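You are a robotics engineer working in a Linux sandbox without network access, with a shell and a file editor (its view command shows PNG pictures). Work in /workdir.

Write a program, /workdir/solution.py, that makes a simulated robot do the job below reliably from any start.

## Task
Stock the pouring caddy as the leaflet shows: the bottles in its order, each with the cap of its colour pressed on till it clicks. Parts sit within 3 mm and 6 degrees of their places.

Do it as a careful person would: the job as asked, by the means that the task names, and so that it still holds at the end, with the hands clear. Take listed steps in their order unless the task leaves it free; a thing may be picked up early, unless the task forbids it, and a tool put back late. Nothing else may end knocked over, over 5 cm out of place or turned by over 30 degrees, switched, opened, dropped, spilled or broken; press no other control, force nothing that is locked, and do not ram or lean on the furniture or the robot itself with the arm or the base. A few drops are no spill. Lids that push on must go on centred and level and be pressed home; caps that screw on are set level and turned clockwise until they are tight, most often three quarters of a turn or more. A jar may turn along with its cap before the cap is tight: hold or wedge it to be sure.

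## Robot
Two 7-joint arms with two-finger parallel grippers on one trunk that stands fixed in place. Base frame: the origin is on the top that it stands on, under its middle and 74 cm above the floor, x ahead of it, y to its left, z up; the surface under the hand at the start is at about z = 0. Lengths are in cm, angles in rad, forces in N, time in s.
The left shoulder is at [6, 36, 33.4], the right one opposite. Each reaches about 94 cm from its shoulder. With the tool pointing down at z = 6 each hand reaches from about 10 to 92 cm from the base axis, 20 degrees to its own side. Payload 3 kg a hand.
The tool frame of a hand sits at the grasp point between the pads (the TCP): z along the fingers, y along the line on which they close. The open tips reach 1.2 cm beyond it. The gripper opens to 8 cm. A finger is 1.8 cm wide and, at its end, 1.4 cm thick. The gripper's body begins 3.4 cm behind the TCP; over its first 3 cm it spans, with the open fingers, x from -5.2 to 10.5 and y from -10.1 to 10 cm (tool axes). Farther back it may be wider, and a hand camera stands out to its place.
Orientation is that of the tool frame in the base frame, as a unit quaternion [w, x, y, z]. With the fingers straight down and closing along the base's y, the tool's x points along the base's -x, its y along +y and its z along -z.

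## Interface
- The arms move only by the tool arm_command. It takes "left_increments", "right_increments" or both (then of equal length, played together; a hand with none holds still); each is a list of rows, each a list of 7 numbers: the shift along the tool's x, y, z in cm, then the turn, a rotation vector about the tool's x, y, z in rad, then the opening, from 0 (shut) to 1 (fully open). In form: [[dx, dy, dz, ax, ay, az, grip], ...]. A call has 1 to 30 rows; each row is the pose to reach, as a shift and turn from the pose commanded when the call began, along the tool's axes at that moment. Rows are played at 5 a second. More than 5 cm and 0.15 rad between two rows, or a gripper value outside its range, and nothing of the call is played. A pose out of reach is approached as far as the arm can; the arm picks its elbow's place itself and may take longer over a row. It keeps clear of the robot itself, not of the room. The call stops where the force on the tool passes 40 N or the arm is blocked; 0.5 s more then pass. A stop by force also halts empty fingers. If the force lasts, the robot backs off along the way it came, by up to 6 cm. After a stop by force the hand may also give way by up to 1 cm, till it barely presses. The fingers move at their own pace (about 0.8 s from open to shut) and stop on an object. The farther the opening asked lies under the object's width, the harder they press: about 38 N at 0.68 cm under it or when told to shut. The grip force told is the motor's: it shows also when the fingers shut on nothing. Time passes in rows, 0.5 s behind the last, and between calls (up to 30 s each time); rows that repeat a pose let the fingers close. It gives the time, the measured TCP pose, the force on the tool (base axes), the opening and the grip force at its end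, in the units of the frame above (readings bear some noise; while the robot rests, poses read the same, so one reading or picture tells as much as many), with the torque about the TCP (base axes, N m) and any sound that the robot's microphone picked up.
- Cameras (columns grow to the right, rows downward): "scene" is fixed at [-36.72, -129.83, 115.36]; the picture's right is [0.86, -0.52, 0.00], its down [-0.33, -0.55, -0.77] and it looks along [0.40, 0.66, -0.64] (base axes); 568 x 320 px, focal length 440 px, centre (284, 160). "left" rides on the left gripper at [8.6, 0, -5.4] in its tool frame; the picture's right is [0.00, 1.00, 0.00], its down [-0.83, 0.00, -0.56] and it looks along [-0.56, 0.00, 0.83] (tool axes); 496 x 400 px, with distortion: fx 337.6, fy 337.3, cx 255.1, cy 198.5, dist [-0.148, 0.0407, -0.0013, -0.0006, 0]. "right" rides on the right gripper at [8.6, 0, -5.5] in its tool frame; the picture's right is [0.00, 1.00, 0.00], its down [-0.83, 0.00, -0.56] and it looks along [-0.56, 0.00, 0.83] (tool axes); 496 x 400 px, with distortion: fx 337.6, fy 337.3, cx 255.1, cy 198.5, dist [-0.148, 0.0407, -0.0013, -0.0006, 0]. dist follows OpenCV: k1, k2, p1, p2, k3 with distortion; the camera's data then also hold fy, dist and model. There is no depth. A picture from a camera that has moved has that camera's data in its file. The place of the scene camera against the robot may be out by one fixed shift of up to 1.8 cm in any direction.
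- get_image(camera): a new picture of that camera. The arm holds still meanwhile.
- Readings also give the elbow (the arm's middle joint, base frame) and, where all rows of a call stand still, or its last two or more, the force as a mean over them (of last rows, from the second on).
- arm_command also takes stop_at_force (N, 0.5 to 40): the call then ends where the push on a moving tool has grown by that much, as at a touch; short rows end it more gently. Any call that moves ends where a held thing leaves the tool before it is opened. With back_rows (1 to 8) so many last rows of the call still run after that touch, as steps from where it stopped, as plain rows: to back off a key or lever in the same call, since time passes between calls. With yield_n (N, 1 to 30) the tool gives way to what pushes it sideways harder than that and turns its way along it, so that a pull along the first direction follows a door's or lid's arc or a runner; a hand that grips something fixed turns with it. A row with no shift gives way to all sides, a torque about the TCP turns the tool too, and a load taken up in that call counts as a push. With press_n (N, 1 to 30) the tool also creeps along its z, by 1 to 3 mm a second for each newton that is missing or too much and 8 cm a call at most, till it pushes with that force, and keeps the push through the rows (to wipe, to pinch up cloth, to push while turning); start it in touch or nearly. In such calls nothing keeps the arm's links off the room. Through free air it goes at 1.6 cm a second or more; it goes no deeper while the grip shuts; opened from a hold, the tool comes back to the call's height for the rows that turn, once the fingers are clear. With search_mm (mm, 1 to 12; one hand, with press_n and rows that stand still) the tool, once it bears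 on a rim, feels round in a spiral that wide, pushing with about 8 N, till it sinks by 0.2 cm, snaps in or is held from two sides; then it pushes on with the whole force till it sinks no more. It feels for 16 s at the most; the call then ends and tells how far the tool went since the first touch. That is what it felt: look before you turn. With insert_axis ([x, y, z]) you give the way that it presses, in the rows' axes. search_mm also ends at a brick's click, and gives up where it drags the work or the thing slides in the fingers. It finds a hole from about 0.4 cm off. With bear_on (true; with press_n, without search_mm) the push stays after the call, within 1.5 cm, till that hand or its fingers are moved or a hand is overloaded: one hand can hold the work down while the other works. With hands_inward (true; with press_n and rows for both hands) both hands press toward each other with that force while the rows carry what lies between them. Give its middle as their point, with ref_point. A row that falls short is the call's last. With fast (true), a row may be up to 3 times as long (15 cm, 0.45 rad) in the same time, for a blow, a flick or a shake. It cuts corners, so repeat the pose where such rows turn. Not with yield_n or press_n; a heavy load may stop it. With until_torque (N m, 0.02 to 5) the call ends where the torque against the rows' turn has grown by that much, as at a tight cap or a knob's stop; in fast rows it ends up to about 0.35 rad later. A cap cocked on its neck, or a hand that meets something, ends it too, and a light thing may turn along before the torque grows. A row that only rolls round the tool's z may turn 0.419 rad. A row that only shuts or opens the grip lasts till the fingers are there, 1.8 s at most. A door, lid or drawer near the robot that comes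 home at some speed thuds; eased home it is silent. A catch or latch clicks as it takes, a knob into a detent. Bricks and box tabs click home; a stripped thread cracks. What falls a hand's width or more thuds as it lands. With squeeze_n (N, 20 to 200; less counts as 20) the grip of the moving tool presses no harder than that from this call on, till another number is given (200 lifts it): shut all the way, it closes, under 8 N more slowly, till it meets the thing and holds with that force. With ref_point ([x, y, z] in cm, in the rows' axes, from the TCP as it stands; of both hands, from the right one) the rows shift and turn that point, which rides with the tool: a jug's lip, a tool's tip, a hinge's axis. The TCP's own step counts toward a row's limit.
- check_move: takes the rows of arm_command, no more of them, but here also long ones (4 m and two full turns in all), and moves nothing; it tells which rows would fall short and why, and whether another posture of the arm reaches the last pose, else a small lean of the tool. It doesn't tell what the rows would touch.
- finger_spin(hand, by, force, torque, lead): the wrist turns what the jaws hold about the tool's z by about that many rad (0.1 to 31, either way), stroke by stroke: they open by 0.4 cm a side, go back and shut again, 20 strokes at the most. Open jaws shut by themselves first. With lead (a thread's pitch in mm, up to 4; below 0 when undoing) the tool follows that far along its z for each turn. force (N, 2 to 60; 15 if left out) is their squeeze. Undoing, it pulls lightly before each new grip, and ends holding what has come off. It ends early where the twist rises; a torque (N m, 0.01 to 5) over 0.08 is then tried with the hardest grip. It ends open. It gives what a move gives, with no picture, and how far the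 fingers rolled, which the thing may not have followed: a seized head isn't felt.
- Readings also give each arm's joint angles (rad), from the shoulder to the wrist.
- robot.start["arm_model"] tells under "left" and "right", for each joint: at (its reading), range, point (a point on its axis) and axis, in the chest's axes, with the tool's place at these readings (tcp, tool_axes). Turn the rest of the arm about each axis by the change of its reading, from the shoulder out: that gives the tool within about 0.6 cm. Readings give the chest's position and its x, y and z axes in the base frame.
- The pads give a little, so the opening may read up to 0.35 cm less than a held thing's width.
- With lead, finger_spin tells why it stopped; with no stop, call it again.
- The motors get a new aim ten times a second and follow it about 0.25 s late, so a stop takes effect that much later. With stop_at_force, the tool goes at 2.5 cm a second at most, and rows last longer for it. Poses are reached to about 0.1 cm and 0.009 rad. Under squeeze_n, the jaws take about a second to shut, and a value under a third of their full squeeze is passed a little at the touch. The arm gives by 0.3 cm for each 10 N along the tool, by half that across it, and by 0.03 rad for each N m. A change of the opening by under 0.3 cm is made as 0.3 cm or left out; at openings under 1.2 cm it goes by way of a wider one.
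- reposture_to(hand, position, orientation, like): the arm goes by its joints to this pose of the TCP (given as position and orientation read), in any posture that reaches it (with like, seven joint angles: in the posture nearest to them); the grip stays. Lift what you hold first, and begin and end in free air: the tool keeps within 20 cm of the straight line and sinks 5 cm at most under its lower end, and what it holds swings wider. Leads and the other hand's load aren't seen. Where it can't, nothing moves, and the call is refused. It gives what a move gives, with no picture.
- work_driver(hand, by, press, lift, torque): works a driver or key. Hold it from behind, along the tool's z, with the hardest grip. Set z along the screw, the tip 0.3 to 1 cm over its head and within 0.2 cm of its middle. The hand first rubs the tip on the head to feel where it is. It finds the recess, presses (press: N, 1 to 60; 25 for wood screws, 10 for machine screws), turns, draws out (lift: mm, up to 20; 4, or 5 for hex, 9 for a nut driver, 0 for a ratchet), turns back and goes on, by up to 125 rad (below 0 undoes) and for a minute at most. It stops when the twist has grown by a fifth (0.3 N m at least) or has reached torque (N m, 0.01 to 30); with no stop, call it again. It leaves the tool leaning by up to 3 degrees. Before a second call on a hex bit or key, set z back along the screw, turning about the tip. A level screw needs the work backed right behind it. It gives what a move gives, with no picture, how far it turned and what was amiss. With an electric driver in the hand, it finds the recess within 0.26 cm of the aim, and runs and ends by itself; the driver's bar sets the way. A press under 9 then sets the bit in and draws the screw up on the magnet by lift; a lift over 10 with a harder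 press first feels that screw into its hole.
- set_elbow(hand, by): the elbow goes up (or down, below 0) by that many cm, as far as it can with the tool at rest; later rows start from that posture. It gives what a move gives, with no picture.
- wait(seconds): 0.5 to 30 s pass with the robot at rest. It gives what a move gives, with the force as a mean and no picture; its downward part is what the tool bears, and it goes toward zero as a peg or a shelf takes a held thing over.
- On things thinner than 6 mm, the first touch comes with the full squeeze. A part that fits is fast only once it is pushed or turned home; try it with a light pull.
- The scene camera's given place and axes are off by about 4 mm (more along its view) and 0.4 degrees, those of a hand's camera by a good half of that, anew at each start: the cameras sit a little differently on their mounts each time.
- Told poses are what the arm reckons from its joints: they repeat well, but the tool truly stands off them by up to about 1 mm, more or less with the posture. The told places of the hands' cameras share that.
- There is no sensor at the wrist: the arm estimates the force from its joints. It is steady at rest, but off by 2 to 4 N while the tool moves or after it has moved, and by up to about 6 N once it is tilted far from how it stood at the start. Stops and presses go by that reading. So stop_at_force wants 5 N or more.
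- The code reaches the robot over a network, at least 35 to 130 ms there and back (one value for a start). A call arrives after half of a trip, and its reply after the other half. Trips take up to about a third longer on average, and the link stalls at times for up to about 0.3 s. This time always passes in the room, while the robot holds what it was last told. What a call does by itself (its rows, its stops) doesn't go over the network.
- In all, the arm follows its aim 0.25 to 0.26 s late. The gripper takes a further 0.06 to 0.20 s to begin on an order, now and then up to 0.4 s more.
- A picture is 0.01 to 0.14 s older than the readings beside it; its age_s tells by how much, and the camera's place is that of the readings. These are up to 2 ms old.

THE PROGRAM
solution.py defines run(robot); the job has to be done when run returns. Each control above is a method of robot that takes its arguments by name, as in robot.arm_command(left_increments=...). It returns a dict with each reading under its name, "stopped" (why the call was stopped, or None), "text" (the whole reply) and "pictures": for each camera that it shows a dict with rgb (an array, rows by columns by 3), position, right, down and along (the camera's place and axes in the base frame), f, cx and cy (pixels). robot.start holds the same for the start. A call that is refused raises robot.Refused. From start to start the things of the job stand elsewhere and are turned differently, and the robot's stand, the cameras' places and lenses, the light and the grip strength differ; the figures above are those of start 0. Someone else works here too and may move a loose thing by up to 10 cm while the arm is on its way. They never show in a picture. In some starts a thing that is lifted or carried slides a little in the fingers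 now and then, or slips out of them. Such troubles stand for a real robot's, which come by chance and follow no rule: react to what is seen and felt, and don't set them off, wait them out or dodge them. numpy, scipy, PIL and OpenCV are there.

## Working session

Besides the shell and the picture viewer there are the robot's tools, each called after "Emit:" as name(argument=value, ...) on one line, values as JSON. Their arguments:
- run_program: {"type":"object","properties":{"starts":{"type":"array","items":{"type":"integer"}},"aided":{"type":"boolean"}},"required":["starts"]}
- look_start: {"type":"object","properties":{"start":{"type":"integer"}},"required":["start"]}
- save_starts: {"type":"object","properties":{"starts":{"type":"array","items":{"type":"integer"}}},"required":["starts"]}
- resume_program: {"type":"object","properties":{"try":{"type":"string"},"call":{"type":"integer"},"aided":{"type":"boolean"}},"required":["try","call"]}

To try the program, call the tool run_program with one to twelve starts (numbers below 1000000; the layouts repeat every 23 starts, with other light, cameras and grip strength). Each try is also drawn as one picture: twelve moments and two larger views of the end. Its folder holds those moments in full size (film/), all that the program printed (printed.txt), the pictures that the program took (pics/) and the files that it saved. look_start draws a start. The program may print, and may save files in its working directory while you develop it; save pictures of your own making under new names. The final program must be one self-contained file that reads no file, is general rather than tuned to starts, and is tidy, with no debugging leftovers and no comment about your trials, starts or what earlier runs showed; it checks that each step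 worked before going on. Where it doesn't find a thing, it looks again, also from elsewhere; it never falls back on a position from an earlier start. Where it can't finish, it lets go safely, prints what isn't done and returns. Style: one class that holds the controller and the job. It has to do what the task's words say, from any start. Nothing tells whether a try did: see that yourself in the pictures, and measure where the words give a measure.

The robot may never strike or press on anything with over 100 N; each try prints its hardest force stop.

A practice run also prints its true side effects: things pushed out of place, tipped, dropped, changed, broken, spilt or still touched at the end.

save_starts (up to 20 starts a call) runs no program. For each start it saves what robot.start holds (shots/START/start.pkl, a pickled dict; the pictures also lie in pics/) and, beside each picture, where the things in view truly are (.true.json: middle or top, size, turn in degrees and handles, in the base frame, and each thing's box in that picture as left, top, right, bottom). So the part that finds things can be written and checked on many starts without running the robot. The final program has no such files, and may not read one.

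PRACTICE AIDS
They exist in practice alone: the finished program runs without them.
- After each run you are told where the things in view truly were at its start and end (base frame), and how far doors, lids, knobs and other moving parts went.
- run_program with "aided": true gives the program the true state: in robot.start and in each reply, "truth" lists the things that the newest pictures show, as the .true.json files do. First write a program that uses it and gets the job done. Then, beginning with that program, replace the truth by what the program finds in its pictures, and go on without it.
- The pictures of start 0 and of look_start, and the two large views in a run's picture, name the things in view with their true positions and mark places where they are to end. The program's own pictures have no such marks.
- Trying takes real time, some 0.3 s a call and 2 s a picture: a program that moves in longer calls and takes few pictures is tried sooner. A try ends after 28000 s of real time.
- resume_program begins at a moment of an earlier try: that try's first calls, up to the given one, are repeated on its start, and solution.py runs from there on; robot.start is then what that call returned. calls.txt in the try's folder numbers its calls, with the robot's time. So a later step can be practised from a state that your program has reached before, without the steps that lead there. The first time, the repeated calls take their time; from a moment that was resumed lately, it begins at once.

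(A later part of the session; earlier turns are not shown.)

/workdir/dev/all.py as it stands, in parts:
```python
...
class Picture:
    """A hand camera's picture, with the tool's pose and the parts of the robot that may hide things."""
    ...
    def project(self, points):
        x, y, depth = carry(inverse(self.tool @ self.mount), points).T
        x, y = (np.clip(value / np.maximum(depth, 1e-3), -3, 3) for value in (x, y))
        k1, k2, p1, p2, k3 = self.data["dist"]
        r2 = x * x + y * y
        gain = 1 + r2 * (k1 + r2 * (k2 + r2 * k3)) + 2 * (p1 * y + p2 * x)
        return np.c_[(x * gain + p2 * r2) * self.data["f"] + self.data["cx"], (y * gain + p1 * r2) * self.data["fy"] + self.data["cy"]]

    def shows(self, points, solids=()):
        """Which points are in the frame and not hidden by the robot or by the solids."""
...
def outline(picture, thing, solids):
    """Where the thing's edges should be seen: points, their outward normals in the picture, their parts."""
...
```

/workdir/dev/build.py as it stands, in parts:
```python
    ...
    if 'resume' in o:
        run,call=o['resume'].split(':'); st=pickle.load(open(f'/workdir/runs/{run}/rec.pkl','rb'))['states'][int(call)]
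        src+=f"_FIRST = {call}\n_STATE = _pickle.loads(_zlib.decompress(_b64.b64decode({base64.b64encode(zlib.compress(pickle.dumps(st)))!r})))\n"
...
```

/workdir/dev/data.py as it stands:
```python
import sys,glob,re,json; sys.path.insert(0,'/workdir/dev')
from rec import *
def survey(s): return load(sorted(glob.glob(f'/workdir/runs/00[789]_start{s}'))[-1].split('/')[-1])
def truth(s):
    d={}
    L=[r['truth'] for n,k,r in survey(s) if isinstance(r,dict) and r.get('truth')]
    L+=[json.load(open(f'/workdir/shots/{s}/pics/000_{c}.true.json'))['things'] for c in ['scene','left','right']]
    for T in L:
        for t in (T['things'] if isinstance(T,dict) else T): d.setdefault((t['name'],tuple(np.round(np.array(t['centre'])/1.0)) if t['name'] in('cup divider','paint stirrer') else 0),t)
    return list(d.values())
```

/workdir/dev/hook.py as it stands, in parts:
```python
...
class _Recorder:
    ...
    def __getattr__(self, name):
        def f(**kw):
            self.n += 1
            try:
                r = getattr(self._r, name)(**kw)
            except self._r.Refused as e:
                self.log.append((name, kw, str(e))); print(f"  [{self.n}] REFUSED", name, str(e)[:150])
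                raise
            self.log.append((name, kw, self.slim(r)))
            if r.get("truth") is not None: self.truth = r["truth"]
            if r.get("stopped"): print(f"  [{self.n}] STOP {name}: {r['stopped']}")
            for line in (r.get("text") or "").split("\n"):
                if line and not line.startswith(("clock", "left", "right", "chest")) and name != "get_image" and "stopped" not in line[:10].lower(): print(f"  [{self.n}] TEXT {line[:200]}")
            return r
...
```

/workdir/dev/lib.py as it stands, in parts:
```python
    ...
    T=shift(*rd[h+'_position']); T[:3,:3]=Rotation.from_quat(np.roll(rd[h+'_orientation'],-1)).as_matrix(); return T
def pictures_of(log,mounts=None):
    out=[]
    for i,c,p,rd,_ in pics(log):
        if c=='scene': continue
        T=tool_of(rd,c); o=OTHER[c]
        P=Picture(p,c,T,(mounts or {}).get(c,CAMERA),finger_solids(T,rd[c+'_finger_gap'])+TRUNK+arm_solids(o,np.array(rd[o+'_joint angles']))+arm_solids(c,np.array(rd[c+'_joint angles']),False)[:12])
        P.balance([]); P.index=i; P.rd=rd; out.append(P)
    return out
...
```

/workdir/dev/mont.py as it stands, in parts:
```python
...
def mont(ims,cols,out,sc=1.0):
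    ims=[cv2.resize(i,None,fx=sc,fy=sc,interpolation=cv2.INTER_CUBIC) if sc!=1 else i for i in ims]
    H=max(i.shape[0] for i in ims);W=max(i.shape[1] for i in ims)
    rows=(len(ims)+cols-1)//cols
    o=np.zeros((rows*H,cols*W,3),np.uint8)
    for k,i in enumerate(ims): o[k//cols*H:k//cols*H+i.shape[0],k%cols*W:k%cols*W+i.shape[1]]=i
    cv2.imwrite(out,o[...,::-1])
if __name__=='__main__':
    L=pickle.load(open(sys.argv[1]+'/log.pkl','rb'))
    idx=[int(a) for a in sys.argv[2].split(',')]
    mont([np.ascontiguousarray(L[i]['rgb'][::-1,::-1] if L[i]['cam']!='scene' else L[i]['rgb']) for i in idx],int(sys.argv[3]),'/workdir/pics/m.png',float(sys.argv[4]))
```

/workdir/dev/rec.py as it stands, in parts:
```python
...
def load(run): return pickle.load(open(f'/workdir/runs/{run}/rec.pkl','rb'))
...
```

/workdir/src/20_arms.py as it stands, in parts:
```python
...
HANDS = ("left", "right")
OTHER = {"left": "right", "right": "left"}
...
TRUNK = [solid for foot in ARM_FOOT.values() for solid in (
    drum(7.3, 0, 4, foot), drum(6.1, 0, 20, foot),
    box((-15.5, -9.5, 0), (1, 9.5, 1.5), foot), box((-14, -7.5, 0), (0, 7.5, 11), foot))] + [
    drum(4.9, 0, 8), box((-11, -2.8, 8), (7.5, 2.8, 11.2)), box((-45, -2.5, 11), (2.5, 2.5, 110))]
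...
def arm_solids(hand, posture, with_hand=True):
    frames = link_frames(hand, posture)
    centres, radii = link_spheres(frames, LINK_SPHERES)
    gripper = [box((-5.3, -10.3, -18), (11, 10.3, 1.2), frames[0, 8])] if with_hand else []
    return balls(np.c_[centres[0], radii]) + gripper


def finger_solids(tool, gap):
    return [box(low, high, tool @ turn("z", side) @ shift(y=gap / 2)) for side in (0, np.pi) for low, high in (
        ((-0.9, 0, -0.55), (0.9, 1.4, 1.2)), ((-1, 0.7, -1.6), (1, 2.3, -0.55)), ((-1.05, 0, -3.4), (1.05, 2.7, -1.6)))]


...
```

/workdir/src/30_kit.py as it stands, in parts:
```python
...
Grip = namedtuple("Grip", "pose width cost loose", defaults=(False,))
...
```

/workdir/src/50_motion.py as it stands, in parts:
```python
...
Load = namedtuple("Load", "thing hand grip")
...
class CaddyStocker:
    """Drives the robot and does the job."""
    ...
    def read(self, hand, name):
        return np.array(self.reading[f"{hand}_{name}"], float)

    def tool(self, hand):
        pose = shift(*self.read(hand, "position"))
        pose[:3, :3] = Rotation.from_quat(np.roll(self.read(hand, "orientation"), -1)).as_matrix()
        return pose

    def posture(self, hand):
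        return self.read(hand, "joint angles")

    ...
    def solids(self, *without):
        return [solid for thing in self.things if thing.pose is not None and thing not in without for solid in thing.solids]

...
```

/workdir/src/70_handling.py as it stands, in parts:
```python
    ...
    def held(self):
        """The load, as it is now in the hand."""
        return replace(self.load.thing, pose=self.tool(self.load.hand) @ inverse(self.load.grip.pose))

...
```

Emit:
run_program(starts=[0,6,10], aided=true)

```text
start 0: the program ran to its end; ended at 1565 s after 757 calls; force stops 0; side effects: none; picture: runs/012_start0/film.png
truly, at the start (base frame, cm): pouring caddy middle [30.7, -13.7, 2.1], turned -90.0 degrees; red paint bottle middle [39.9, 11.0, 4.9], turned 43.0 degrees; orange paint bottle middle [15.9, 25.6, 4.9], turned 33.0 degrees; yellow paint bottle middle [11.2, -7.7, 4.9], turned 166.0 degrees; blue paint bottle middle [50.0, 13.9, 4.9], turned -147.0 degrees; purple paint bottle middle [46.5, 5.3, 4.9], turned -58.0 degrees; split cup middle [36.5, -40.5, 2.5], turned -97.0 degrees; cup divider middle [46.3, -6.3, 3.8], turned -92.0 degrees; paint stirrer middle [46.0, -16.1, 6.3], turned -2.0 degrees; cup divider middle [46.2, -11.3, 3.8], turned -92.0 degrees; paint stirrer middle [45.9, -21.1, 6.3], turned -2.0 degrees; measuring cup middle [22.9, -36.1, 2.4], turned 179.0 degrees; flower strainer middle [36.5, -51.3, 2.7], turned 116.0 degrees; small black canvas middle [49.7, -40.7, 0.9], turned 44.0 degrees; red spout cap middle [17.6, -36.5, 0.9], turned -107.0 degrees; orange spout cap middle [45.7, -26.6, 0.9], turned -130.0 degrees
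truly, at the end (base frame, cm): pouring caddy middle [30.8, -13.7, 2.1], turned -90.0 degrees; red paint bottle middle [35.0, -5.6, 6.0], turned -2.0 degrees; orange paint bottle middle [15.9, 25.6, 4.9], turned 33.0 degrees; yellow paint bottle middle [35.0, -10.9, 6.0], turned -132.0 degrees; green paint bottle middle [35.1, -0.2, 6.0], turned -66.0 degrees; blue paint bottle middle [50.0, 13.9, 4.9], turned -147.0 degrees; purple paint bottle middle [46.5, 5.3, 4.9], turned -58.0 degrees; split cup middle [36.5, -40.5, 2.5], turned -97.0 degrees; cup divider middle [46.3, -6.4, 3.8], turned -92.0 degrees; paint stirrer middle [46.1, -16.4, 6.3], turned -2.0 degrees; cup divider middle [46.2, -11.4, 3.8], turned -92.0 degrees; paint stirrer middle [44.5, -20.6, 7.2], turned 0.0 degrees; measuring cup middle [22.9, -36.1, 2.4], turned 179.0 degrees; flower strainer middle [36.5, -51.3, 2.7], turned 116.0 degrees; small black canvas middle [49.7, -40.7, 0.9], turned 44.0 degrees; red spout cap middle [17.6, -36.5, 0.9], turned -107.0 degrees
can take the wood stirrer to its place
== [742] t=1542 real=2201 wood stirrer
wood stirrer: neither hand can take the wood stirrer to its place
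== [742] t=1542 real=2202 wood stirrer
wood stirrer: neither hand can take the wood stirrer to its place
== [742] t=1542 real=2202 wood stirrer
wood stirrer: neither hand can take the wood stirrer to its place
== [742] t=1542 real=2203 wood stirrer
wood stirrer: neither hand can take the wood stirrer to its place
== [742] t=1542 real=2204 wood stirrer
  [742] pick wood stirrer [ 45.91 -21.36   6.25] left lean 0 w0.3 cost 0.5 q[ 0.92  0.54  0.05  1.53 -0.03  1.07 -2.19] cpu 0.0
  [750] settle x1 miss [ 0.   -0.03  0.06] rot [ 0.12  0.11 -0.18] wood stirrer err [ 0.01 -0.26 -0.05] tilt 2
  [752] STOP arm_command: stopped in row 8 (left hand): the held thing left the tool; the commanded pose is now the measured one
wood stirrer: the wood stirrer is not in the fingers
== [754] t=1563 real=2218 wood stirrer
wood stirrer: neither hand can take the wood stirrer to its place
== [757] t=1565 real=2221 wood stirrer
wood stirrer: neither hand can take the wood stirrer to its place
== [757] t=1565 real=2221 wood stirrer
wood stirrer: neither hand can take the wood stirrer to its place
== [757] t=1565 real=2222 wood stirrer
wood stirrer: neither hand can take the wood stirrer to its place
== [757] t=1565 real=2223 wood stirrer
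wood stirrer: neither hand can take the wood stirrer to its place
== [757] t=1565 real=2223 wood stirrer
wood stirrer: neither hand can take the wood stirrer to its place
== [757] t=1565 real=2224 wood stirrer
wood stirrer: neither hand can take the wood stirrer to its place
Not done: the purple bottle is not in its place.
Not done: the orange bottle is not in its place.
Not done: the blue bottle is not in its place.
Not done: the green cap is not in its place.
Not done: the red cap is not in its place.
Not done: the yellow cap is not in its place.
Not done: the purple cap is not in its place.
Not done: the orange cap is not in its place.
Not done: the blue cap is not in its place.
Not done: the white split cup is not in its place.
Not done: the teal divider is not in its place.
Not done: the teal divider is not in its place.
Not done: the black canvas is not in its place.
Not done: the pink strainer is not in its place.
Not done: the sky measuring cup is not in its place.
Not done: the wood stirrer is not in its place.
Not done: the wood stirrer is not in its place.
END calls 757 t=1565 real=2225 cpu=43

start 6: the program ran to its end; ended at 1669 s after 847 calls; force stops 0; side effects: none; picture: runs/012_start6/film.png
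truly, at the start (base frame, cm): pouring caddy middle [31.0, 17.0, 2.1], turned -90.0 degrees; red paint bottle middle [24.6, 43.1, 4.9], turned 9.0 degrees; orange paint bottle middle [18.0, 42.3, 4.9], turned -131.0 degrees; yellow paint bottle middle [35.9, 40.2, 4.9], turned -12.0 degrees; green paint bottle middle [52.6, 46.5, 4.9], turned 42.0 degrees; blue paint bottle middle [35.1, 57.2, 4.9], turned 49.0 degrees; purple paint bottle middle [46.2, 46.8, 4.9], turned 10.0 degrees; split cup middle [28.0, -12.3, 2.5], turned -166.0 degrees; cup divider middle [47.6, 25.5, 3.8], turned -102.0 degrees; paint stirrer middle [45.6, 16.0, 6.3], turned -12.0 degrees; cup divider middle [46.6, 20.7, 3.8], turned -102.0 degrees; paint stirrer middle [44.5, 11.1, 6.3], turned -12.0 degrees; measuring cup middle [23.7, -28.8, 2.4], turned 51.0 degrees; flower strainer middle [44.7, 2.3, 2.7], turned 46.0 degrees; small black canvas middle [53.1, -27.2, 0.9], turned -70.0 degrees; red spout cap middle [19.2, 16.3, 0.9], turned 142.0 degrees
truly, at the end (base frame, cm): pouring caddy middle [31.0, 17.0, 2.1], turned -90.0 degrees; red paint bottle middle [35.2, 25.1, 6.0], turned 98.0 degrees; orange paint bottle middle [18.0, 42.3, 4.9], turned -131.0 degrees; yellow paint bottle middle [35.2, 19.7, 6.0], turned 18.0 degrees; green paint bottle middle [35.2, 30.5, 6.0], turned -36.0 degrees; blue paint bottle middle [35.1, 57.2, 4.9], turned 49.0 degrees; purple paint bottle middle [46.2, 46.8, 4.9], turned 10.0 degrees; cup divider middle [47.6, 25.5, 3.8], turned -102.0 degrees; paint stirrer middle [29.4, 1.5, 6.9], turned -90.0 degrees; cup divider middle [46.6, 20.6, 3.8], turned -102.0 degrees; paint stirrer middle [25.8, 1.4, 6.9], turned -89.0 degrees; measuring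 cup middle [27.6, 20.6, 3.5], turned -70.0 degrees; flower strainer middle [44.7, 2.3, 2.7], turned 46.0 degrees; small black canvas middle [53.1, -27.2, 0.9], turned -70.0 degrees; red spout cap middle [19.2, 16.3, 0.9], turned 142.0 degrees; orange spout cap middle [19.0, 3.5, 0.9], turned 118.0 degrees
[-0.19 -0.28  0.23] 
  [812] STOP arm_command: stopped in row 4 (right hand): the force on the tool changed by as much as was asked; the commanded pose now lies on the row's line, as far along as the tool got
  [813] STOP arm_command: stopped in row 2 (right hand): it sank and bears again, or is held from two sides; the commanded pose is now the measured one
  [813] TEXT the right tool went since the first touch: [-0.34, -0.07, -2.13]
  [813] release at [ 0.    0.02 -0.21] F [-1.6  0.5  0.1]
  [818] seated False [ 0.   -0.11  1.1   0.68 -0.02 -0.72] wood stirrer err [ 0.09 -0.04  1.05] tilt 3
== [818] t=1619 real=2262 wood stirrer
  [818] pick wood stirrer [25.59  1.46  7.95] right lean 1 w0.3 cost 0.9 q[ 1.79 -0.32 -0.7   2.59 -0.3   0.82 -0.24] cpu 0.1
  [827] settle x2 miss [0.03 0.03 0.  ] rot [-0.2  -0.35  0.04] wood stirrer err [ 0.12 -0.09  1.05] tilt 3
  [829] put seat [25.8  1.4  1.1] cost 1.0 q[ 1.23 -0.25 -0.15  2.59 -0.05  0.79 -0.45]
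  [832] aim gap 0.23 dgrip [ 0.01 -0.01 -0.01] [ 0.16  0.42 -0.14] dhost [-0.03  0.09  0.  ] wood stirrer err [ 0.03 -0.03  1.11] tilt 0 brown caddy err [ 0.   -0.02  0.  ] tilt 0
  [835] aim gap 0.23 dgrip [0.05 0.02 0.13] [ 0.02  1.61 -0.15] dhost [0. 0. 0.] wood stirrer err [-0.01 -0.21  0.99] tilt 0 brown caddy err [ 0.   -0.02  0.  ] tilt 0
  [840] settle x4 miss [ 0.03  0.04 -0.01] rot [-0.07  0.01  0.03] 
  [841] STOP arm_command: stopped in row 6 (right hand): the force on the tool changed by as much as was asked; the commanded pose now lies on the row's line, as far along as the tool got
  [842] TEXT the right tool went since the first touch: [-0.08, -0.01, -0.26]
  [842] release at [-0.01  0.08  0.69] F [-1.2 -0.6  8.8]
  [847] seated True [-0.   -0.   -0.    0.02  0.01  0.33] wood stirrer err [-0.01  0.08 -0.05] tilt 0
Not done: the purple bottle is not in its place.
Not done: the orange bottle is not in its place.
Not done: the blue bottle is not in its place.
Not done: the green cap is not in its place.
Not done: the red cap is not in its place.
Not done: the yellow cap is not in its place.
Not done: the purple cap is not in its place.
Not done: the orange cap is not in its place.
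Not done: the blue cap is not in its place.
Not done: the white split cup is not in its place.
Not done: the teal divider is not in its place.
Not done: the teal divider is not in its place.
Not done: the black canvas is not in its place.
Not done: the pink strainer is not in its place.
END calls 847 t=1668 real=2321 cpu=33

start 10: the program ran to its end; ended at 1732 s after 975 calls; force stops 1, the hardest at 40 N; side effects: none; picture: runs/012_start10/film.png
truly, at the start (base frame, cm): pouring caddy middle [29.2, 12.0, 2.1], turned -91.0 degrees; red paint bottle middle [26.4, 35.3, 4.9], turned -122.0 degrees; orange paint bottle middle [40.7, 47.8, 4.9], turned 9.0 degrees; yellow paint bottle middle [57.8, 54.4, 4.9], turned 102.0 degrees; green paint bottle middle [36.7, 40.9, 4.9], turned 108.0 degrees; blue paint bottle middle [28.0, 58.6, 4.9], turned -6.0 degrees; purple paint bottle middle [43.0, 32.6, 4.9], turned 4.0 degrees; split cup middle [39.5, -26.8, 2.5], turned 115.0 degrees; cup divider middle [43.6, 22.9, 3.8], turned -85.0 degrees; paint stirrer middle [44.4, 13.1, 6.3], turned 5.0 degrees; cup divider middle [44.0, 17.9, 3.8], turned -85.0 degrees; paint stirrer middle [44.9, 8.1, 6.3], turned 5.0 degrees; measuring cup middle [10.3, 4.2, 2.4], turned -87.0 degrees; flower strainer middle [43.4, 0.9, 2.7], turned 85.0 degrees; small black canvas middle [47.0, -13.2, 0.9], turned -13.0 degrees; red spout cap middle [14.3, -16.4, 0.9], turned -122.0 degrees
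truly, at the end (base frame, cm): pouring caddy middle [29.2, 12.0, 2.1], turned -91.0 degrees; red paint bottle middle [33.6, 20.1, 6.0], turned -18.0 degrees; orange paint bottle middle [40.7, 47.8, 4.9], turned 9.0 degrees; yellow paint bottle middle [33.5, 14.7, 6.0], turned 56.0 degrees; green paint bottle middle [33.6, 25.4, 6.0], turned 18.0 degrees; blue paint bottle middle [28.0, 58.6, 4.9], turned -6.0 degrees; purple paint bottle middle [43.0, 32.6, 4.9], turned 4.0 degrees; split cup middle [39.5, -26.8, 2.5], turned 115.0 degrees; cup divider middle [43.6, 22.9, 3.8], turned -85.0 degrees; paint stirrer middle [27.3, -3.4, 6.9], turned -91.0 degrees; cup divider middle [44.0, 17.9, 3.8], turned -85.0 degrees; paint stirrer middle [23.7, -3.4, 6.9], turned 90.0 degrees; measuring cup middle [25.9, 15.7, 3.5], turned 92.0 degrees; flower strainer middle [43.4, 0.9, 2.7], turned 85.0 degrees; small black canvas middle [47.0, -13.2, 0.9], turned -13.0 degrees; orange spout cap middle [61.1, -9.0, 0.9], turned -180.0 degrees
o far: 1, the hardest at 40 N
  [954] TEXT stops so far: 1, the hardest at 40 N
  [955] TEXT stops so far: 1, the hardest at 40 N
  [955] settle x3 miss [ 0.03  0.03 -0.02] rot [ 0.36 -0.33 -0.07] wood stirrer err [-0.07 -0.2  -0.05] tilt 2
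  [956] TEXT stops so far: 1, the hardest at 40 N
  [957] TEXT stops so far: 1, the hardest at 40 N
  [957] put seat [23.75 -3.47  1.6 ] cost 3.0 q[ 0.93 -0.42  0.14  2.75  0.08  0.81 -0.55]
  [958] TEXT stops so far: 1, the hardest at 40 N
  [959] TEXT stops so far: 1, the hardest at 40 N
  [960] TEXT stops so far: 1, the hardest at 40 N
  [961] TEXT stops so far: 1, the hardest at 40 N
  [962] aim gap 0.30 dgrip [ 0.01 -0.    0.02] [ 0.01  0.25 -0.01] dhost [-0.04  0.03  0.  ] wood stirrer err [-0.01 -0.   -0.06] tilt 0 brown caddy err [-0.06 -0.02  0.  ] tilt 0
  [963] TEXT stops so far: 1, the hardest at 40 N
  [964] TEXT stops so far: 1, the hardest at 40 N
  [965] aim gap 0.30 dgrip [ 0.01 -0.02 -0.04] [-0.12  0.14  0.54] dhost [0. 0. 0.] wood stirrer err [-0.02  0.02 -0.03] tilt 0 brown caddy err [-0.06 -0.02  0.  ] tilt 0
  [966] TEXT stops so far: 1, the hardest at 40 N
  [967] TEXT stops so far: 1, the hardest at 40 N
  [968] TEXT stops so far: 1, the hardest at 40 N
  [969] TEXT stops so far: 1, the hardest at 40 N
  [969] settle x3 miss [-0.04  0.    0.02] rot [-0.11  0.23  0.06] 
  [970] TEXT stops so far: 1, the hardest at 40 N
  [970] release at [0.05 0.03 0.4 ] F [1.3 0.4 1.4]
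  [971] TEXT stops so far: 1, the hardest at 40 N
  [972] TEXT stops so far: 1, the hardest at 40 N
  [973] TEXT stops so far: 1, the hardest at 40 N
  [974] TEXT stops so far: 1, the hardest at 40 N
  [975] seated True [ 0.01 -0.    0.02 -0.34 -0.06  0.53] wood stirrer err [ 0.03 -0.04 -0.04] tilt 0
Not done: the purple bottle is not in its place.
Not done: the orange bottle is not in its place.
Not done: the blue bottle is not in its place.
Not done: the green cap is not in its place.
Not done: the red cap is not in its place.
Not done: the yellow cap is not in its place.
Not done: the purple cap is not in its place.
Not done: the orange cap is not in its place.
Not done: the blue cap is not in its place.
Not done: the white split cup is not in its place.
Not done: the teal divider is not in its place.
Not done: the teal divider is not in its place.
Not done: the black canvas is not in its place.
Not done: the pink strainer is not in its place.
Not done: the wood stirrer is not in its place.
END calls 975 t=1732 real=2175 cpu=28
```

```bash
cd /workdir; grep -v "stops so far" runs/012_start6/printed.txt | cut -c1-230 | head -150
```

```text
survey: missing [] caddy [31.03 16.89  2.1 ]
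== [38] t=49 real=49 green bottle
  [38] pick green bottle [52.7  46.46  4.9 ] left lean 0 w2.26 cost 0.8 q[ 0.37 -0.05 -0.59  2.44 -0.04  0.75  0.34] cpu 0.3
  [45] settle x0 miss [-0.    0.02  0.02] rot [-0.03  0.11  0.34] green bottle err [ 0.11 -0.02  0.  ] tilt 0
  [47] put seat [35.25 30.39  1.1 ] cost 2.1 q[ 1.02 -0.97 -0.96  2.92 -0.86  1.11  0.03]
  [51] aim gap 2.21 dgrip [ 0.02  0.03 -0.03] [ 0.21 -0.43  0.  ] dhost [-0.05 -0.08  0.  ] green bottle err [ 0.06 -0.11 -0.01] tilt 0 brown caddy err [-0.02 -0.19  0.  ] tilt 0
  [54] aim gap 2.21 dgrip [-0.05  0.02  0.05] [ 0.13  0.15 -0.  ] dhost [0. 0. 0.] green bottle err [ 0.12 -0.17 -0.07] tilt 1 brown caddy err [-0.02 -0.19  0.  ] tilt 0
  [55] settle x0 miss [ 0.02  0.04 -0.04] rot [ 0.44 -0.07 -0.04] 
  [56] STOP arm_command: stopped in row 7 (left hand): the force on the tool changed by as much as was asked; the commanded pose now lies on the row's line, as far along as the tool got
  [56] release at [ 0.02 -0.02 -0.02] F [-0.3  0.5  1.3]
  [61] seated True [ 0.04  0.03  0.09  0.49 -0.86  0.  ] green bottle err [ 0.08 -0.16  0.09] tilt 0
== [61] t=84 real=82 red bottle
  [61] pick red bottle [24.73 43.03  4.9 ] left lean 0 w2.26 cost 3.5 q[ 1.53  0.3  -2.1   2.85 -2.59 -0.51 -0.82] cpu 0.6
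  [73] settle x2 miss [-0.04  0.01 -0.01] rot [ 0.26 -0.2  -0.06] red bottle err [-0.11 -0.17  0.  ] tilt 0
  [75] put seat [35.19 24.91  1.1 ] cost 2.0 q[ 1.3  -1.   -1.05  2.87 -0.92  1.15 -0.26]
  [76] REFUSED reposture_to it found no way there; nothing moved
red bottle: reposture_to was refused: it found no way there; nothing moved
== [76] t=101 real=100 red bottle
  [76] put seat [35.19 24.91  1.1 ] cost 2.0 q[ 1.3  -1.   -1.05  2.87 -0.92  1.15 -0.26]
  [82] aim gap 2.21 dgrip [ 0.04  0.02 -0.05] [-0.03 -0.48 -0.  ] dhost [-0.05  0.06  0.  ] red bottle err [-0.04 -0.15  0.08] tilt 0 brown caddy err [-0.07 -0.12  0.  ] tilt 0
  [85] aim gap 2.21 dgrip [ 0.06  0.02 -0.06] [ 0.23 -0.28 -0.  ] dhost [0. 0. 0.] red bottle err [ 0.01 -0.18  0.11] tilt 1 brown caddy err [-0.07 -0.12  0.  ] tilt 0
  [87] settle x1 miss [-0.03  0.02  0.04] rot [-0.04 -0.14 -0.17] 
  [88] STOP arm_command: stopped in row 7 (left hand): the force on the tool changed by as much as was asked; the commanded pose now lies on the row's line, as far along as the tool got
  [88] release at [ 0.03 -0.05  0.09] F [-1.   0.9  0.9]
  [93] seated True [-0.02 -0.09  0.14 -0.3  -0.22  0.  ] red bottle err [-0.1  -0.1   0.14] tilt 0
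== [93] t=126 real=126 yellow bottle
  [93] pick yellow bottle [35.85 40.05  4.9 ] left lean 0 w2.26 cost 1.7 q[ 0.77 -1.03 -1.03  2.9  -0.92  1.17 -1.28] cpu 0.3
  [101] settle x1 miss [-0.02  0.02 -0.01] rot [-0.41 -0.03 -0.05] yellow bottle err [-0.04 -0.18  0.  ] tilt 0
  [103] put seat [35.14 19.56  1.1 ] cost 1.3 q[ 0.62 -0.5  -0.12  2.88 -0.08  0.76 -0.74]
  [106] aim gap 2.18 dgrip [-0.16  0.01  0.09] [0.71 0.11 0.  ] dhost [0.03 0.08 0.  ] yellow bottle err [ 0.08 -0.19 -0.14] tilt 1 brown caddy err [-0.04 -0.04  0.  ] tilt 0
  [109] aim gap 2.18 dgrip [-0.05  0.    0.04] [ 0.06  0.12 -0.  ] dhost [0. 0. 0.] yellow bottle err [ 0.03 -0.25 -0.12] tilt 0 brown caddy err [-0.04 -0.04  0.  ] tilt 0
  [110] settle x0 miss [-0.   -0.    0.08] rot [-0.24 -0.14 -0.11] 
  [111] release at [ 0.06 -0.06 -0.01] F [0.3 0.9 0. ]
  [116] seated True [ 0.05  0.04 -0.05  0.09 -0.39  0.  ] yellow bottle err [ 0.   -0.07 -0.05] tilt 0
== [116] t=156 real=156 green cap
  [119] pick green cap [ 54.36 -15.42   0.85] left lean 36 w2.8 cost 6.0 q[ 0.98  0.8  -0.03  1.36 -0.62  1.23 -1.02] cpu 1.5
  [131] settle x4 miss [-0.07  0.02 -0.1 ] rot [-0.08  0.18 -0.05] 
  [133] put stopover [17.15 58.02  0.85] cost 11.7 q[ 0.96  0.57 -2.29  3.    1.14  1.2   0.46]
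  [136] REFUSED reposture_to it found no way there; nothing moved
green cap: reposture_to was refused: it found no way there; nothing moved
== [136] t=185 real=185 green cap
  [136] put stopover [17.15 58.02  0.85] cost 11.2 q[ 0.96  0.57 -2.29  3.    1.14  1.2   0.46]
  [137] REFUSED reposture_to it found no way there; nothing moved
green cap: reposture_to was refused: it found no way there; nothing moved
== [137] t=185 real=187 green cap
  [137] put stopover [17.15 58.02  0.85] cost 11.2 q[ 0.96  0.57 -2.29  3.    1.14  1.2   0.46]
  [138] REFUSED reposture_to it found no way there; nothing moved
green cap: reposture_to was refused: it found no way there; nothing moved
== [138] t=185 real=188 green cap
  [138] put stopover [17.15 58.02  0.85] cost 11.2 q[ 0.96  0.57 -2.29  3.    1.14  1.2   0.46]
  [139] REFUSED reposture_to it found no way there; nothing moved
green cap: reposture_to was refused: it found no way there; nothing moved
== [139] t=185 real=190 green cap
  [139] put stopover [17.15 58.02  0.85] cost 11.2 q[ 0.96  0.57 -2.29  3.    1.14  1.2   0.46]
  [140] REFUSED reposture_to it found no way there; nothing moved
green cap: reposture_to was refused: it found no way there; nothing moved
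== [140] t=185 real=192 green cap
  [140] put stopover [17.15 58.02  0.85] cost 11.2 q[ 0.96  0.57 -2.29  3.    1.14  1.2   0.46]
  [141] REFUSED reposture_to it found no way there; nothing moved
green cap: reposture_to was refused: it found no way there; nothing moved
== [141] t=185 real=194 green cap
  [141] put stopover [17.15 58.02  0.85] cost 11.2 q[ 0.96  0.57 -2.29  3.    1.14  1.2   0.46]
  [145] aim gap 2.63 dgrip [ 0. -0. -0.] [ 0. -0. -0.] dhost None  
  [148] aim gap 2.63 dgrip [ 0. -0. -0.] [ 0. -0. -0.] dhost None  
  [152] settle x3 miss [-0.03 -0.01 -0.02] rot [-0.04  0.09  0.16] 
  [153] STOP arm_command: stopped in row 2 (left hand): the force on the tool changed by as much as was asked; the commanded pose now lies on the row's line, as far along as the tool got
  [153] release at [-17.99  27.49  -8.37] F [-1.2 -0.2  1.8]
== [156] t=209 real=216 green cap
  [160] pick green cap [18.24 58.7   0.85] left lean 45 w1.7 cost 4.4 q[-0.86 -0.02 -0.14  2.63 -0.12  1.31 -0.08] cpu 0.1
  [172] settle x0 miss [ 0.01 -0.   -0.03] rot [-0.15  0.05  0.17] 
  [174] put seat [35.15 30.53  9.19] cost 5.2 q[-0.11 -0.08 -0.    2.63  0.49  1.28 -2.79]
  [178] aim gap 1.55 dgrip [-0.2  -0.    0.35] [ 0.06 -3.51 -0.  ] dhost [ 0.05  0.02 -0.05]  green bottle err [0.13 0.   0.04] tilt 0
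  [181] aim gap 1.55 dgrip [-0.12  0.    0.05] [ 0.06  0.   -0.  ] dhost [-0.05  0.01  0.  ]  green bottle err [0.08 0.02 0.04] tilt 0
  [186] settle x4 miss [-0.03  0.01  0.03] rot [-0.05  0.09  0.31] 
  [187] STOP arm_command: stopped in row 3 (left hand): the force on the tool changed by as much as was asked; the commanded pose now lies on the row's line, as far along as the tool got
  [188] TEXT the left tool went since the first touch: [0.0, -0.01, 0.0]
green cap: the green cap does not go in
== [189] t=271 real=298 red cap
  [189] put seat [35.15 30.56  9.14] cost 3.7 q[ 0.11 -0.02 -0.07  2.53  0.21  1.33 -2.97]
  [192] aim gap 1.55 dgrip [-0.08  0.    0.05] [ 0.05 -0.06 -0.  ] dhost [ 0.06 -0.06 -0.03]  green bottle err [ 0.04 -0.04  0.01] tilt 0
  [195] aim gap 1.55 dgrip [-0.04 -0.    0.03] [ 0.1  -0.08 -0.  ] dhost [0.06 0.04 0.05]  green bottle err [0.09 0.01 0.06] tilt 0
  [196] settle x0 miss [-0.02 -0.02  0.02] rot [0.15 0.12 0.05] 
  [197] STOP arm_command: stopped in row 3 (left hand): the force on the tool changed by as much as was asked; the commanded pose now lies on the row's line, as far along as the tool got
  [198] TEXT the left tool went since the first touch: [-0.08, 0.04, 0.0]
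red cap: the green cap does not go in
== [199] t=296 real=341 red cap
  [199] put seat [35.27 30.55  9.16] cost 3.6 q[ 0.1  -0.02 -0.06  2.53  0.22  1.33 -2.98]
  [202] aim gap 1.55 dgrip [-0.01  0.    0.01] [-0.02 -0.1   0.  ] dhost [ 0.01 -0.04 -0.01]  green bottle err [ 0.1  -0.03  0.05] tilt 0
  [205] aim gap 1.55 dgrip [-0.02 -0.    0.01] [ 0.06 -0.16  0.  ] dhost [-0.01  0.03  0.02]  green bottle err [ 0.09 -0.    0.07] tilt 0
  [206] settle x0 miss [-0.    0.03  0.03] rot [ 0.25 -0.01 -0.09] 
  [207] STOP arm_command: stopped in row 3 (left hand): the force on the tool changed by as much as was asked; the commanded pose now lies on the row's line, as far along as the tool got
  [208] TEXT the left tool went since the first touch: [0.04, -0.07, 0.02]
red cap: the green cap does not go in
== [209] t=322 real=386 red cap
  [209] put seat [35.27 30.55  9.17] cost 3.6 q[ 0.1  -0.02 -0.06  2.53  0.22  1.33 -2.98]
  [212] aim gap 1.55 dgrip [ 0.02  0.   -0.  ] [ 0.   -0.03  0.  ] dhost [ 0.03 -0.05 -0.03]  green bottle err [ 0.12 -0.05  0.04] tilt 0
  [215] aim gap 1.55 dgrip [-0.03  0.    0.01] [0.02 0.   0.  ] dhost [-0.01  0.05  0.04]  green bottle err [ 0.11 -0.01  0.08] tilt 0
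  [220] settle x4 miss [0.07 0.04 0.06] rot [ 0.25 -0.01 -0.45] 
  [221] STOP arm_command: stopped in row 3 (left hand): the force on the tool changed by as much as was asked; the commanded pose now lies on the row's line, as far along as the tool got
  [222] TEXT the left tool went since the first touch: [0.01, 0.05, 0.0]
red cap: the green cap does not go in
== [223] t=351 real=432 red cap
  [223] put seat [35.28 30.54  9.18] cost 3.6 q[ 0.1  -0.02 -0.06  2.53  0.22  1.33 -2.98]
  [226] aim gap 1.55 dgrip [-0.01  0.    0.01] [-0.02 -0.02 -0.  ] dhost [ 0.01  0.   -0.03]  green bottle err [ 0.12 -0.01  0.05] tilt 0
  [229] aim gap 1.55 dgrip [-0.01  0.    0.01] [ 0.04 -0.09  0.  ] dhost [0.04 0.02 0.02]  green bottle err [0.16 0.01 0.07] tilt 0
  [231] settle x1 miss [ 0.03 -0.02  0.  ] rot [-0.39 -0.33  0.04] 
  [232] STOP arm_command: stopped in row 3 (left hand): the force on the tool changed by as much as was asked; the commanded pose now lies on the row's line, as far along as the tool got
  [233] TEXT the left tool went since the first touch: [0.03, 0.04, 0.0]
red cap: the green cap does not go in
== [234] t=377 real=480 red cap
  [234] put seat [35.34 30.56  9.17] cost 3.6 q[ 0.1  -0.02 -0.06  2.53  0.22  1.32 -2.98]
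  [237] aim gap 1.55 dgrip [ 0.02  0.   -0.01] [ 0.02  0.03 -0.  ] dhost [-0.03 -0.01 -0.02]  green bottle err [0.14 0.   0.04] tilt 0
  [240] aim gap 1.55 dgrip [ 0.01 -0.   -0.01] [-0.  -0.1  0. ] dhost [-0.01 -0.01  0.  ]  green bottle err [ 0.12 -0.    0.05] tilt 0
  [241] settle x0 miss [-0.02  0.01  0.04] rot [ 0.09  0.03 -0.23] 
  [242] STOP arm_command: stopped in row 3 (left hand): the force on the tool changed by as much as was asked; the commanded pose now lies on the row's line, as far along as the tool got
  [243] TEXT the left tool went since the first touch: [-0.05, 0.01, 0.0]
red cap: the green cap does not go in
== [244] t=403 real=524 red cap
  [244] put seat [35.3  30.54  9.14] cost 3.6 q[ 0.1  -0.02 -0.06  2.53  0.22  1.32 -2.98]
  [247] aim gap 1.55 dgrip [ 0.02  0.   -0.01] [ 0.01  0.   -0.  ] dhost [ 0.   -0.05 -0.01]  green bottle err [ 0.13 -0.05  0.04] tilt 0
  [250] aim gap 1.55 dgrip [ 0.02 -0.01 -0.01] [-0.07 -0.18 -0.  ] dhost [-0.01  0.03  0.04]  green bottle err [ 0.11 -0.01  0.08] tilt 0
  [253] settle x2 miss [0.01 0.01 0.  ] rot [-0.23 -0.06 -0.26] 
  [254] STOP arm_command: stopped in row 3 (left hand): the force on the tool changed by as much as was asked; the commanded pose now lies on the row's line, as far along as the tool got
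  [255] TEXT the left tool went since the first touch: [-0.08, -0.01, 0.0]
red cap: the green cap does not go in
== [256] t=430 real=568 red cap
  [256] put seat [35.29 30.53  9.18] cost 3.6 q[ 0.12 -0.03 -0.08  2.53  0.21  1.32 -2.97]
  [259] aim gap 1.55 dgrip [-0.05  0.    0.03] [-0.02  0.08 -0.  ] dhost [-0.   -0.02 -0.02]  green bottle err [ 0.11 -0.04  0.06] tilt 0
  [262] aim gap 1.55 dgrip [ 0.03 -0.   -0.01] [-0.06 -0.15 -0.  ] dhost [ 0.01 -0.   -0.01]  green bottle err [ 0.12 -0.04  0.05] tilt 0
  [265] settle x2 miss [0.01 0.04 0.03] rot [0.33 0.42 0.03] 
  [266] STOP arm_command: stopped in row 3 (left hand): the force on the tool changed by as much as was asked; the commanded pose now lies on the row's line, as far along as the tool got
  [267] TEXT the left tool went since the first touch: [0.0, 0.04, -0.01]
red cap: the green cap does not go in
== [268] t=457 real=615 red cap
  [268] put seat [35.3  30.51  9.15] cost 3.6 q[ 0.13 -0.03 -0.08  2.53  0.21  1.32 -2.97]
  [271] aim gap 1.55 dgrip [-0.03  0.    0.02] [-0.02 -0.02  0.  ] dhost [-0.02 -0.   -0.02]  green bottle err [ 0.11 -0.04  0.04] tilt 0
  [274] aim gap 1.55 dgrip [ 0.01 -0.   -0.  ] [-0.06 -0.1  -0.  ] dhost [-0.    0.02  0.03]  green bottle err [ 0.11 -0.02  0.06] tilt 0
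  [279] settle x4 miss [-0.04  0.01 -0.06] rot [ 0.05  0.4  -0.14] 
  [280] STOP arm_command: stopped in row 3 (left hand): the force on the tool changed by as much as was asked; the commanded pose now lies on the row's line, as far along as the tool got
  [281] TEXT the left tool went since the first touch: [-0.06, 0.03, 0.0]
red cap: the green cap does not go in
== [282] t=486 real=664 yellow cap
  [282] put seat [35.28 30.53  9.16] cost 3.6 q[ 0.13 -0.03 -0.09  2.53  0.21  1.32 -2.97]
  [285] aim gap 1.55 dgrip [ 0.02 -0.   -0.01] [-0.09 -0.16 -0.  ] dhost [-0.01 -0.02 -0.02]  green bottle err [ 0.1  -0.04  0.05] tilt 0
  [288] aim gap 1.55 dgrip [ 0.01 -0.    0.  ] [ 0.02 -0.38  0.  ] dhost [-0.    0.01  0.  ]  green bottle err [ 0.1  -0.03  0.05] tilt 0
  [289] settle x0 miss [-0.01 -0.02  0.01] rot [ 0.33  0.04 -0.13] 
  [290] STOP arm_command: stopped in row 3 (left hand): the force on the tool changed by as much as was asked; the commanded pose now lies on the row's line, as far along as the tool got
  [291] TEXT the left tool went since the first touch: [-0.03, 0.02, -0.01]
yellow cap: the green cap does not go in
== [292] t=511 real=706 yellow cap
```

```bash
cd /workdir && ls runs/012_start6/pics | grep png | head -60 | tr '\n' ' '; sed -n 74,78p runs/012_start6/calls.txt; cat dev/mont.py; cat > dev/v.py <<'E'
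"v.py RUN a:b|i,j cols scale [crop=x0,y0,x1,y1] [draw] : montage of a run's pictures -> pics/m.png"
from lib import *
import os
class Run:
    def __init__(s,name):
        s.dir=sorted(glob.glob(f'/workdir/runs/{name}'))[-1]; d=pickle.load(open(s.dir+'/rec.pkl','rb')); s.log,s.first,s.notes,s.states=d['log'],d['first'],dict(d['notes']),d['states']
        s.files=sorted((f for f in glob.glob(s.dir+'/pics/*.png') if not os.path.basename(f).startswith('000')),key=lambda f:int(os.path.basename(f).split('_')[0]))
        s.shots=[i+s.first for i,(n,k,r) in enumerate(s.log) if n=='get_image']; s.files=s.files[-len(s.shots):]
    def reading(s,n):
        rd={}
        for nm,k,r in s.log[:n-s.first+1]:
            if isinstance(r,dict): rd.update(r)
        return rd
    def world(s,n):
        st=s.notes[n]; c=CaddyStocker(type('R',(),dict(start=s.reading(n))))
        for t,(p,b) in zip(c.things,st['things']): t.pose,t.base=p,None if b is None else c.things[b]
        c.mount,c.wood=st['mount'],st['wood']; c.load=st['load'] and Load(c.things[st['load'][0]],st['load'][1],Grip(*st['load'][2]))
        for h in HANDS: c.opening[h]=float(c.read(h,'finger_gap'))
        return c
    def picture(s,n):
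        c=s.world(n); h=s.log[n-s.first][1]['camera']; d=dict(s.log[n-s.first][2]['pictures'][h]); d['rgb']=cv2.imread(s.files[s.shots.index(n)])[...,::-1].copy()
        T=c.tool(h); arms=arm_solids(OTHER[h],c.posture(OTHER[h]))+arm_solids(h,c.posture(h),False)[:12]
        return Picture(d,h,T,c.mount[h],finger_solids(T,c.read(h,'finger_gap'))+TRUNK+arms,c.wood[h])
    def truth(s,n): return s.log[n-s.first][2].get('truth')
    def pick(s,spec):
        if ':' in spec: a,b=map(int,spec.split(':')); return [n for n in s.shots if a<=n<=b]
        return [min(s.shots,key=lambda n:abs(n-int(k))) for k in spec.split(',')]
if __name__=='__main__':
    R=Run(sys.argv[1]); ims=[]; sc=float(sys.argv[4]); o=dict((a+'=').split('=')[:2] for a in sys.argv[5:])
    for n in R.pick(sys.argv[2]):
        P=R.picture(n); c=R.world(n)
        T=[t for t in c.things if t.pose is not None and t is not c.leaflet]+([c.held()] if c.load and c.load.hand==P.hand else []) if 'draw' in o else []
        im=cv2.resize(P.data['rgb'],None,fx=sc,fy=sc,interpolation=cv2.INTER_CUBIC if sc>1 else cv2.INTER_AREA)
        for t in T:
            if P.shows(t.probes).any():
                pts=outline(P,t,c.solids(t))[0]
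                for u in (P.project(pts)+.5)*sc-.5 if len(pts) else []: cv2.circle(im,tuple(np.int32(u*16)),10,(0,255,0),-1,shift=4)
        im=np.ascontiguousarray(im[::-1,::-1])
        if 'crop' in o: x0,y0,x1,y1=(int(int(v)*sc) for v in o['crop'].split(',')); im=im[y0:y1,x0:x1].copy()
        cv2.putText(im,str(n),(3,14),0,.5,(255,0,0),1); ims.append(im)
    mont(ims,int(sys.argv[3]),'/workdir/pics/m.png',1)
E
cd dev; python3 v.py 012_start6 117:182 4 0.75
```

```text
000_left.png 000_right.png 000_scene.png 014_left.png 018_left.png 022_left.png 028_left.png 032_left.png 035_left.png 039_left.png 043_left.png 046_left.png 050_left.png 053_left.png 062_left.png 066_left.png 075_left.png 082_left.png 085_left.png 100_left.png 104_left.png 113_left.png 117_left.png 120_left.png 129_left.png 132_left.png 140_left.png 143_left.png 148_left.png 151_left.png 173_left.png 176_left.png 189_left.png 199_left.png 202_left.png 210_left.png 213_left.png 225_left.png 228_left.png 236_left.png 239_left.png 247_left.png 250_left.png 262_left.png 265_left.png 274_left.png 277_left.png 285_left.png 288_left.png 298_left.png 301_left.png 311_left.png 314_left.png 326_left.png 329_left.png 337_left.png 340_left.png 349_left.png 352_left.png 359_left.png 74 99.5 s arm_command
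75 101.3 s arm_command
76 104.1 s reposture_to
77 105.6 s reposture_to
78 108.1 s reposture_to
import sys,pickle,cv2,numpy as np
def mont(ims,cols,out,sc=1.0):
    ims=[cv2.resize(i,None,fx=sc,fy=sc,interpolation=cv2.INTER_CUBIC) if sc!=1 else i for i in ims]
    H=max(i.shape[0] for i in ims);W=max(i.shape[1] for i in ims)
    rows=(len(ims)+cols-1)//cols
    o=np.zeros((rows*H,cols*W,3),np.uint8)
    for k,i in enumerate(ims): o[k//cols*H:k//cols*H+i.shape[0],k%cols*W:k%cols*W+i.shape[1]]=i
    cv2.imwrite(out,o[...,::-1])
if __name__=='__main__':
    L=pickle.load(open(sys.argv[1]+'/log.pkl','rb'))
    idx=[int(a) for a in sys.argv[2].split(',')]
    mont([np.ascontiguousarray(L[i]['rgb'][::-1,::-1] if L[i]['cam']!='scene' else L[i]['rgb']) for i in idx],int(sys.argv[3]),'/workdir/pics/m.png',float(sys.argv[4]))
```

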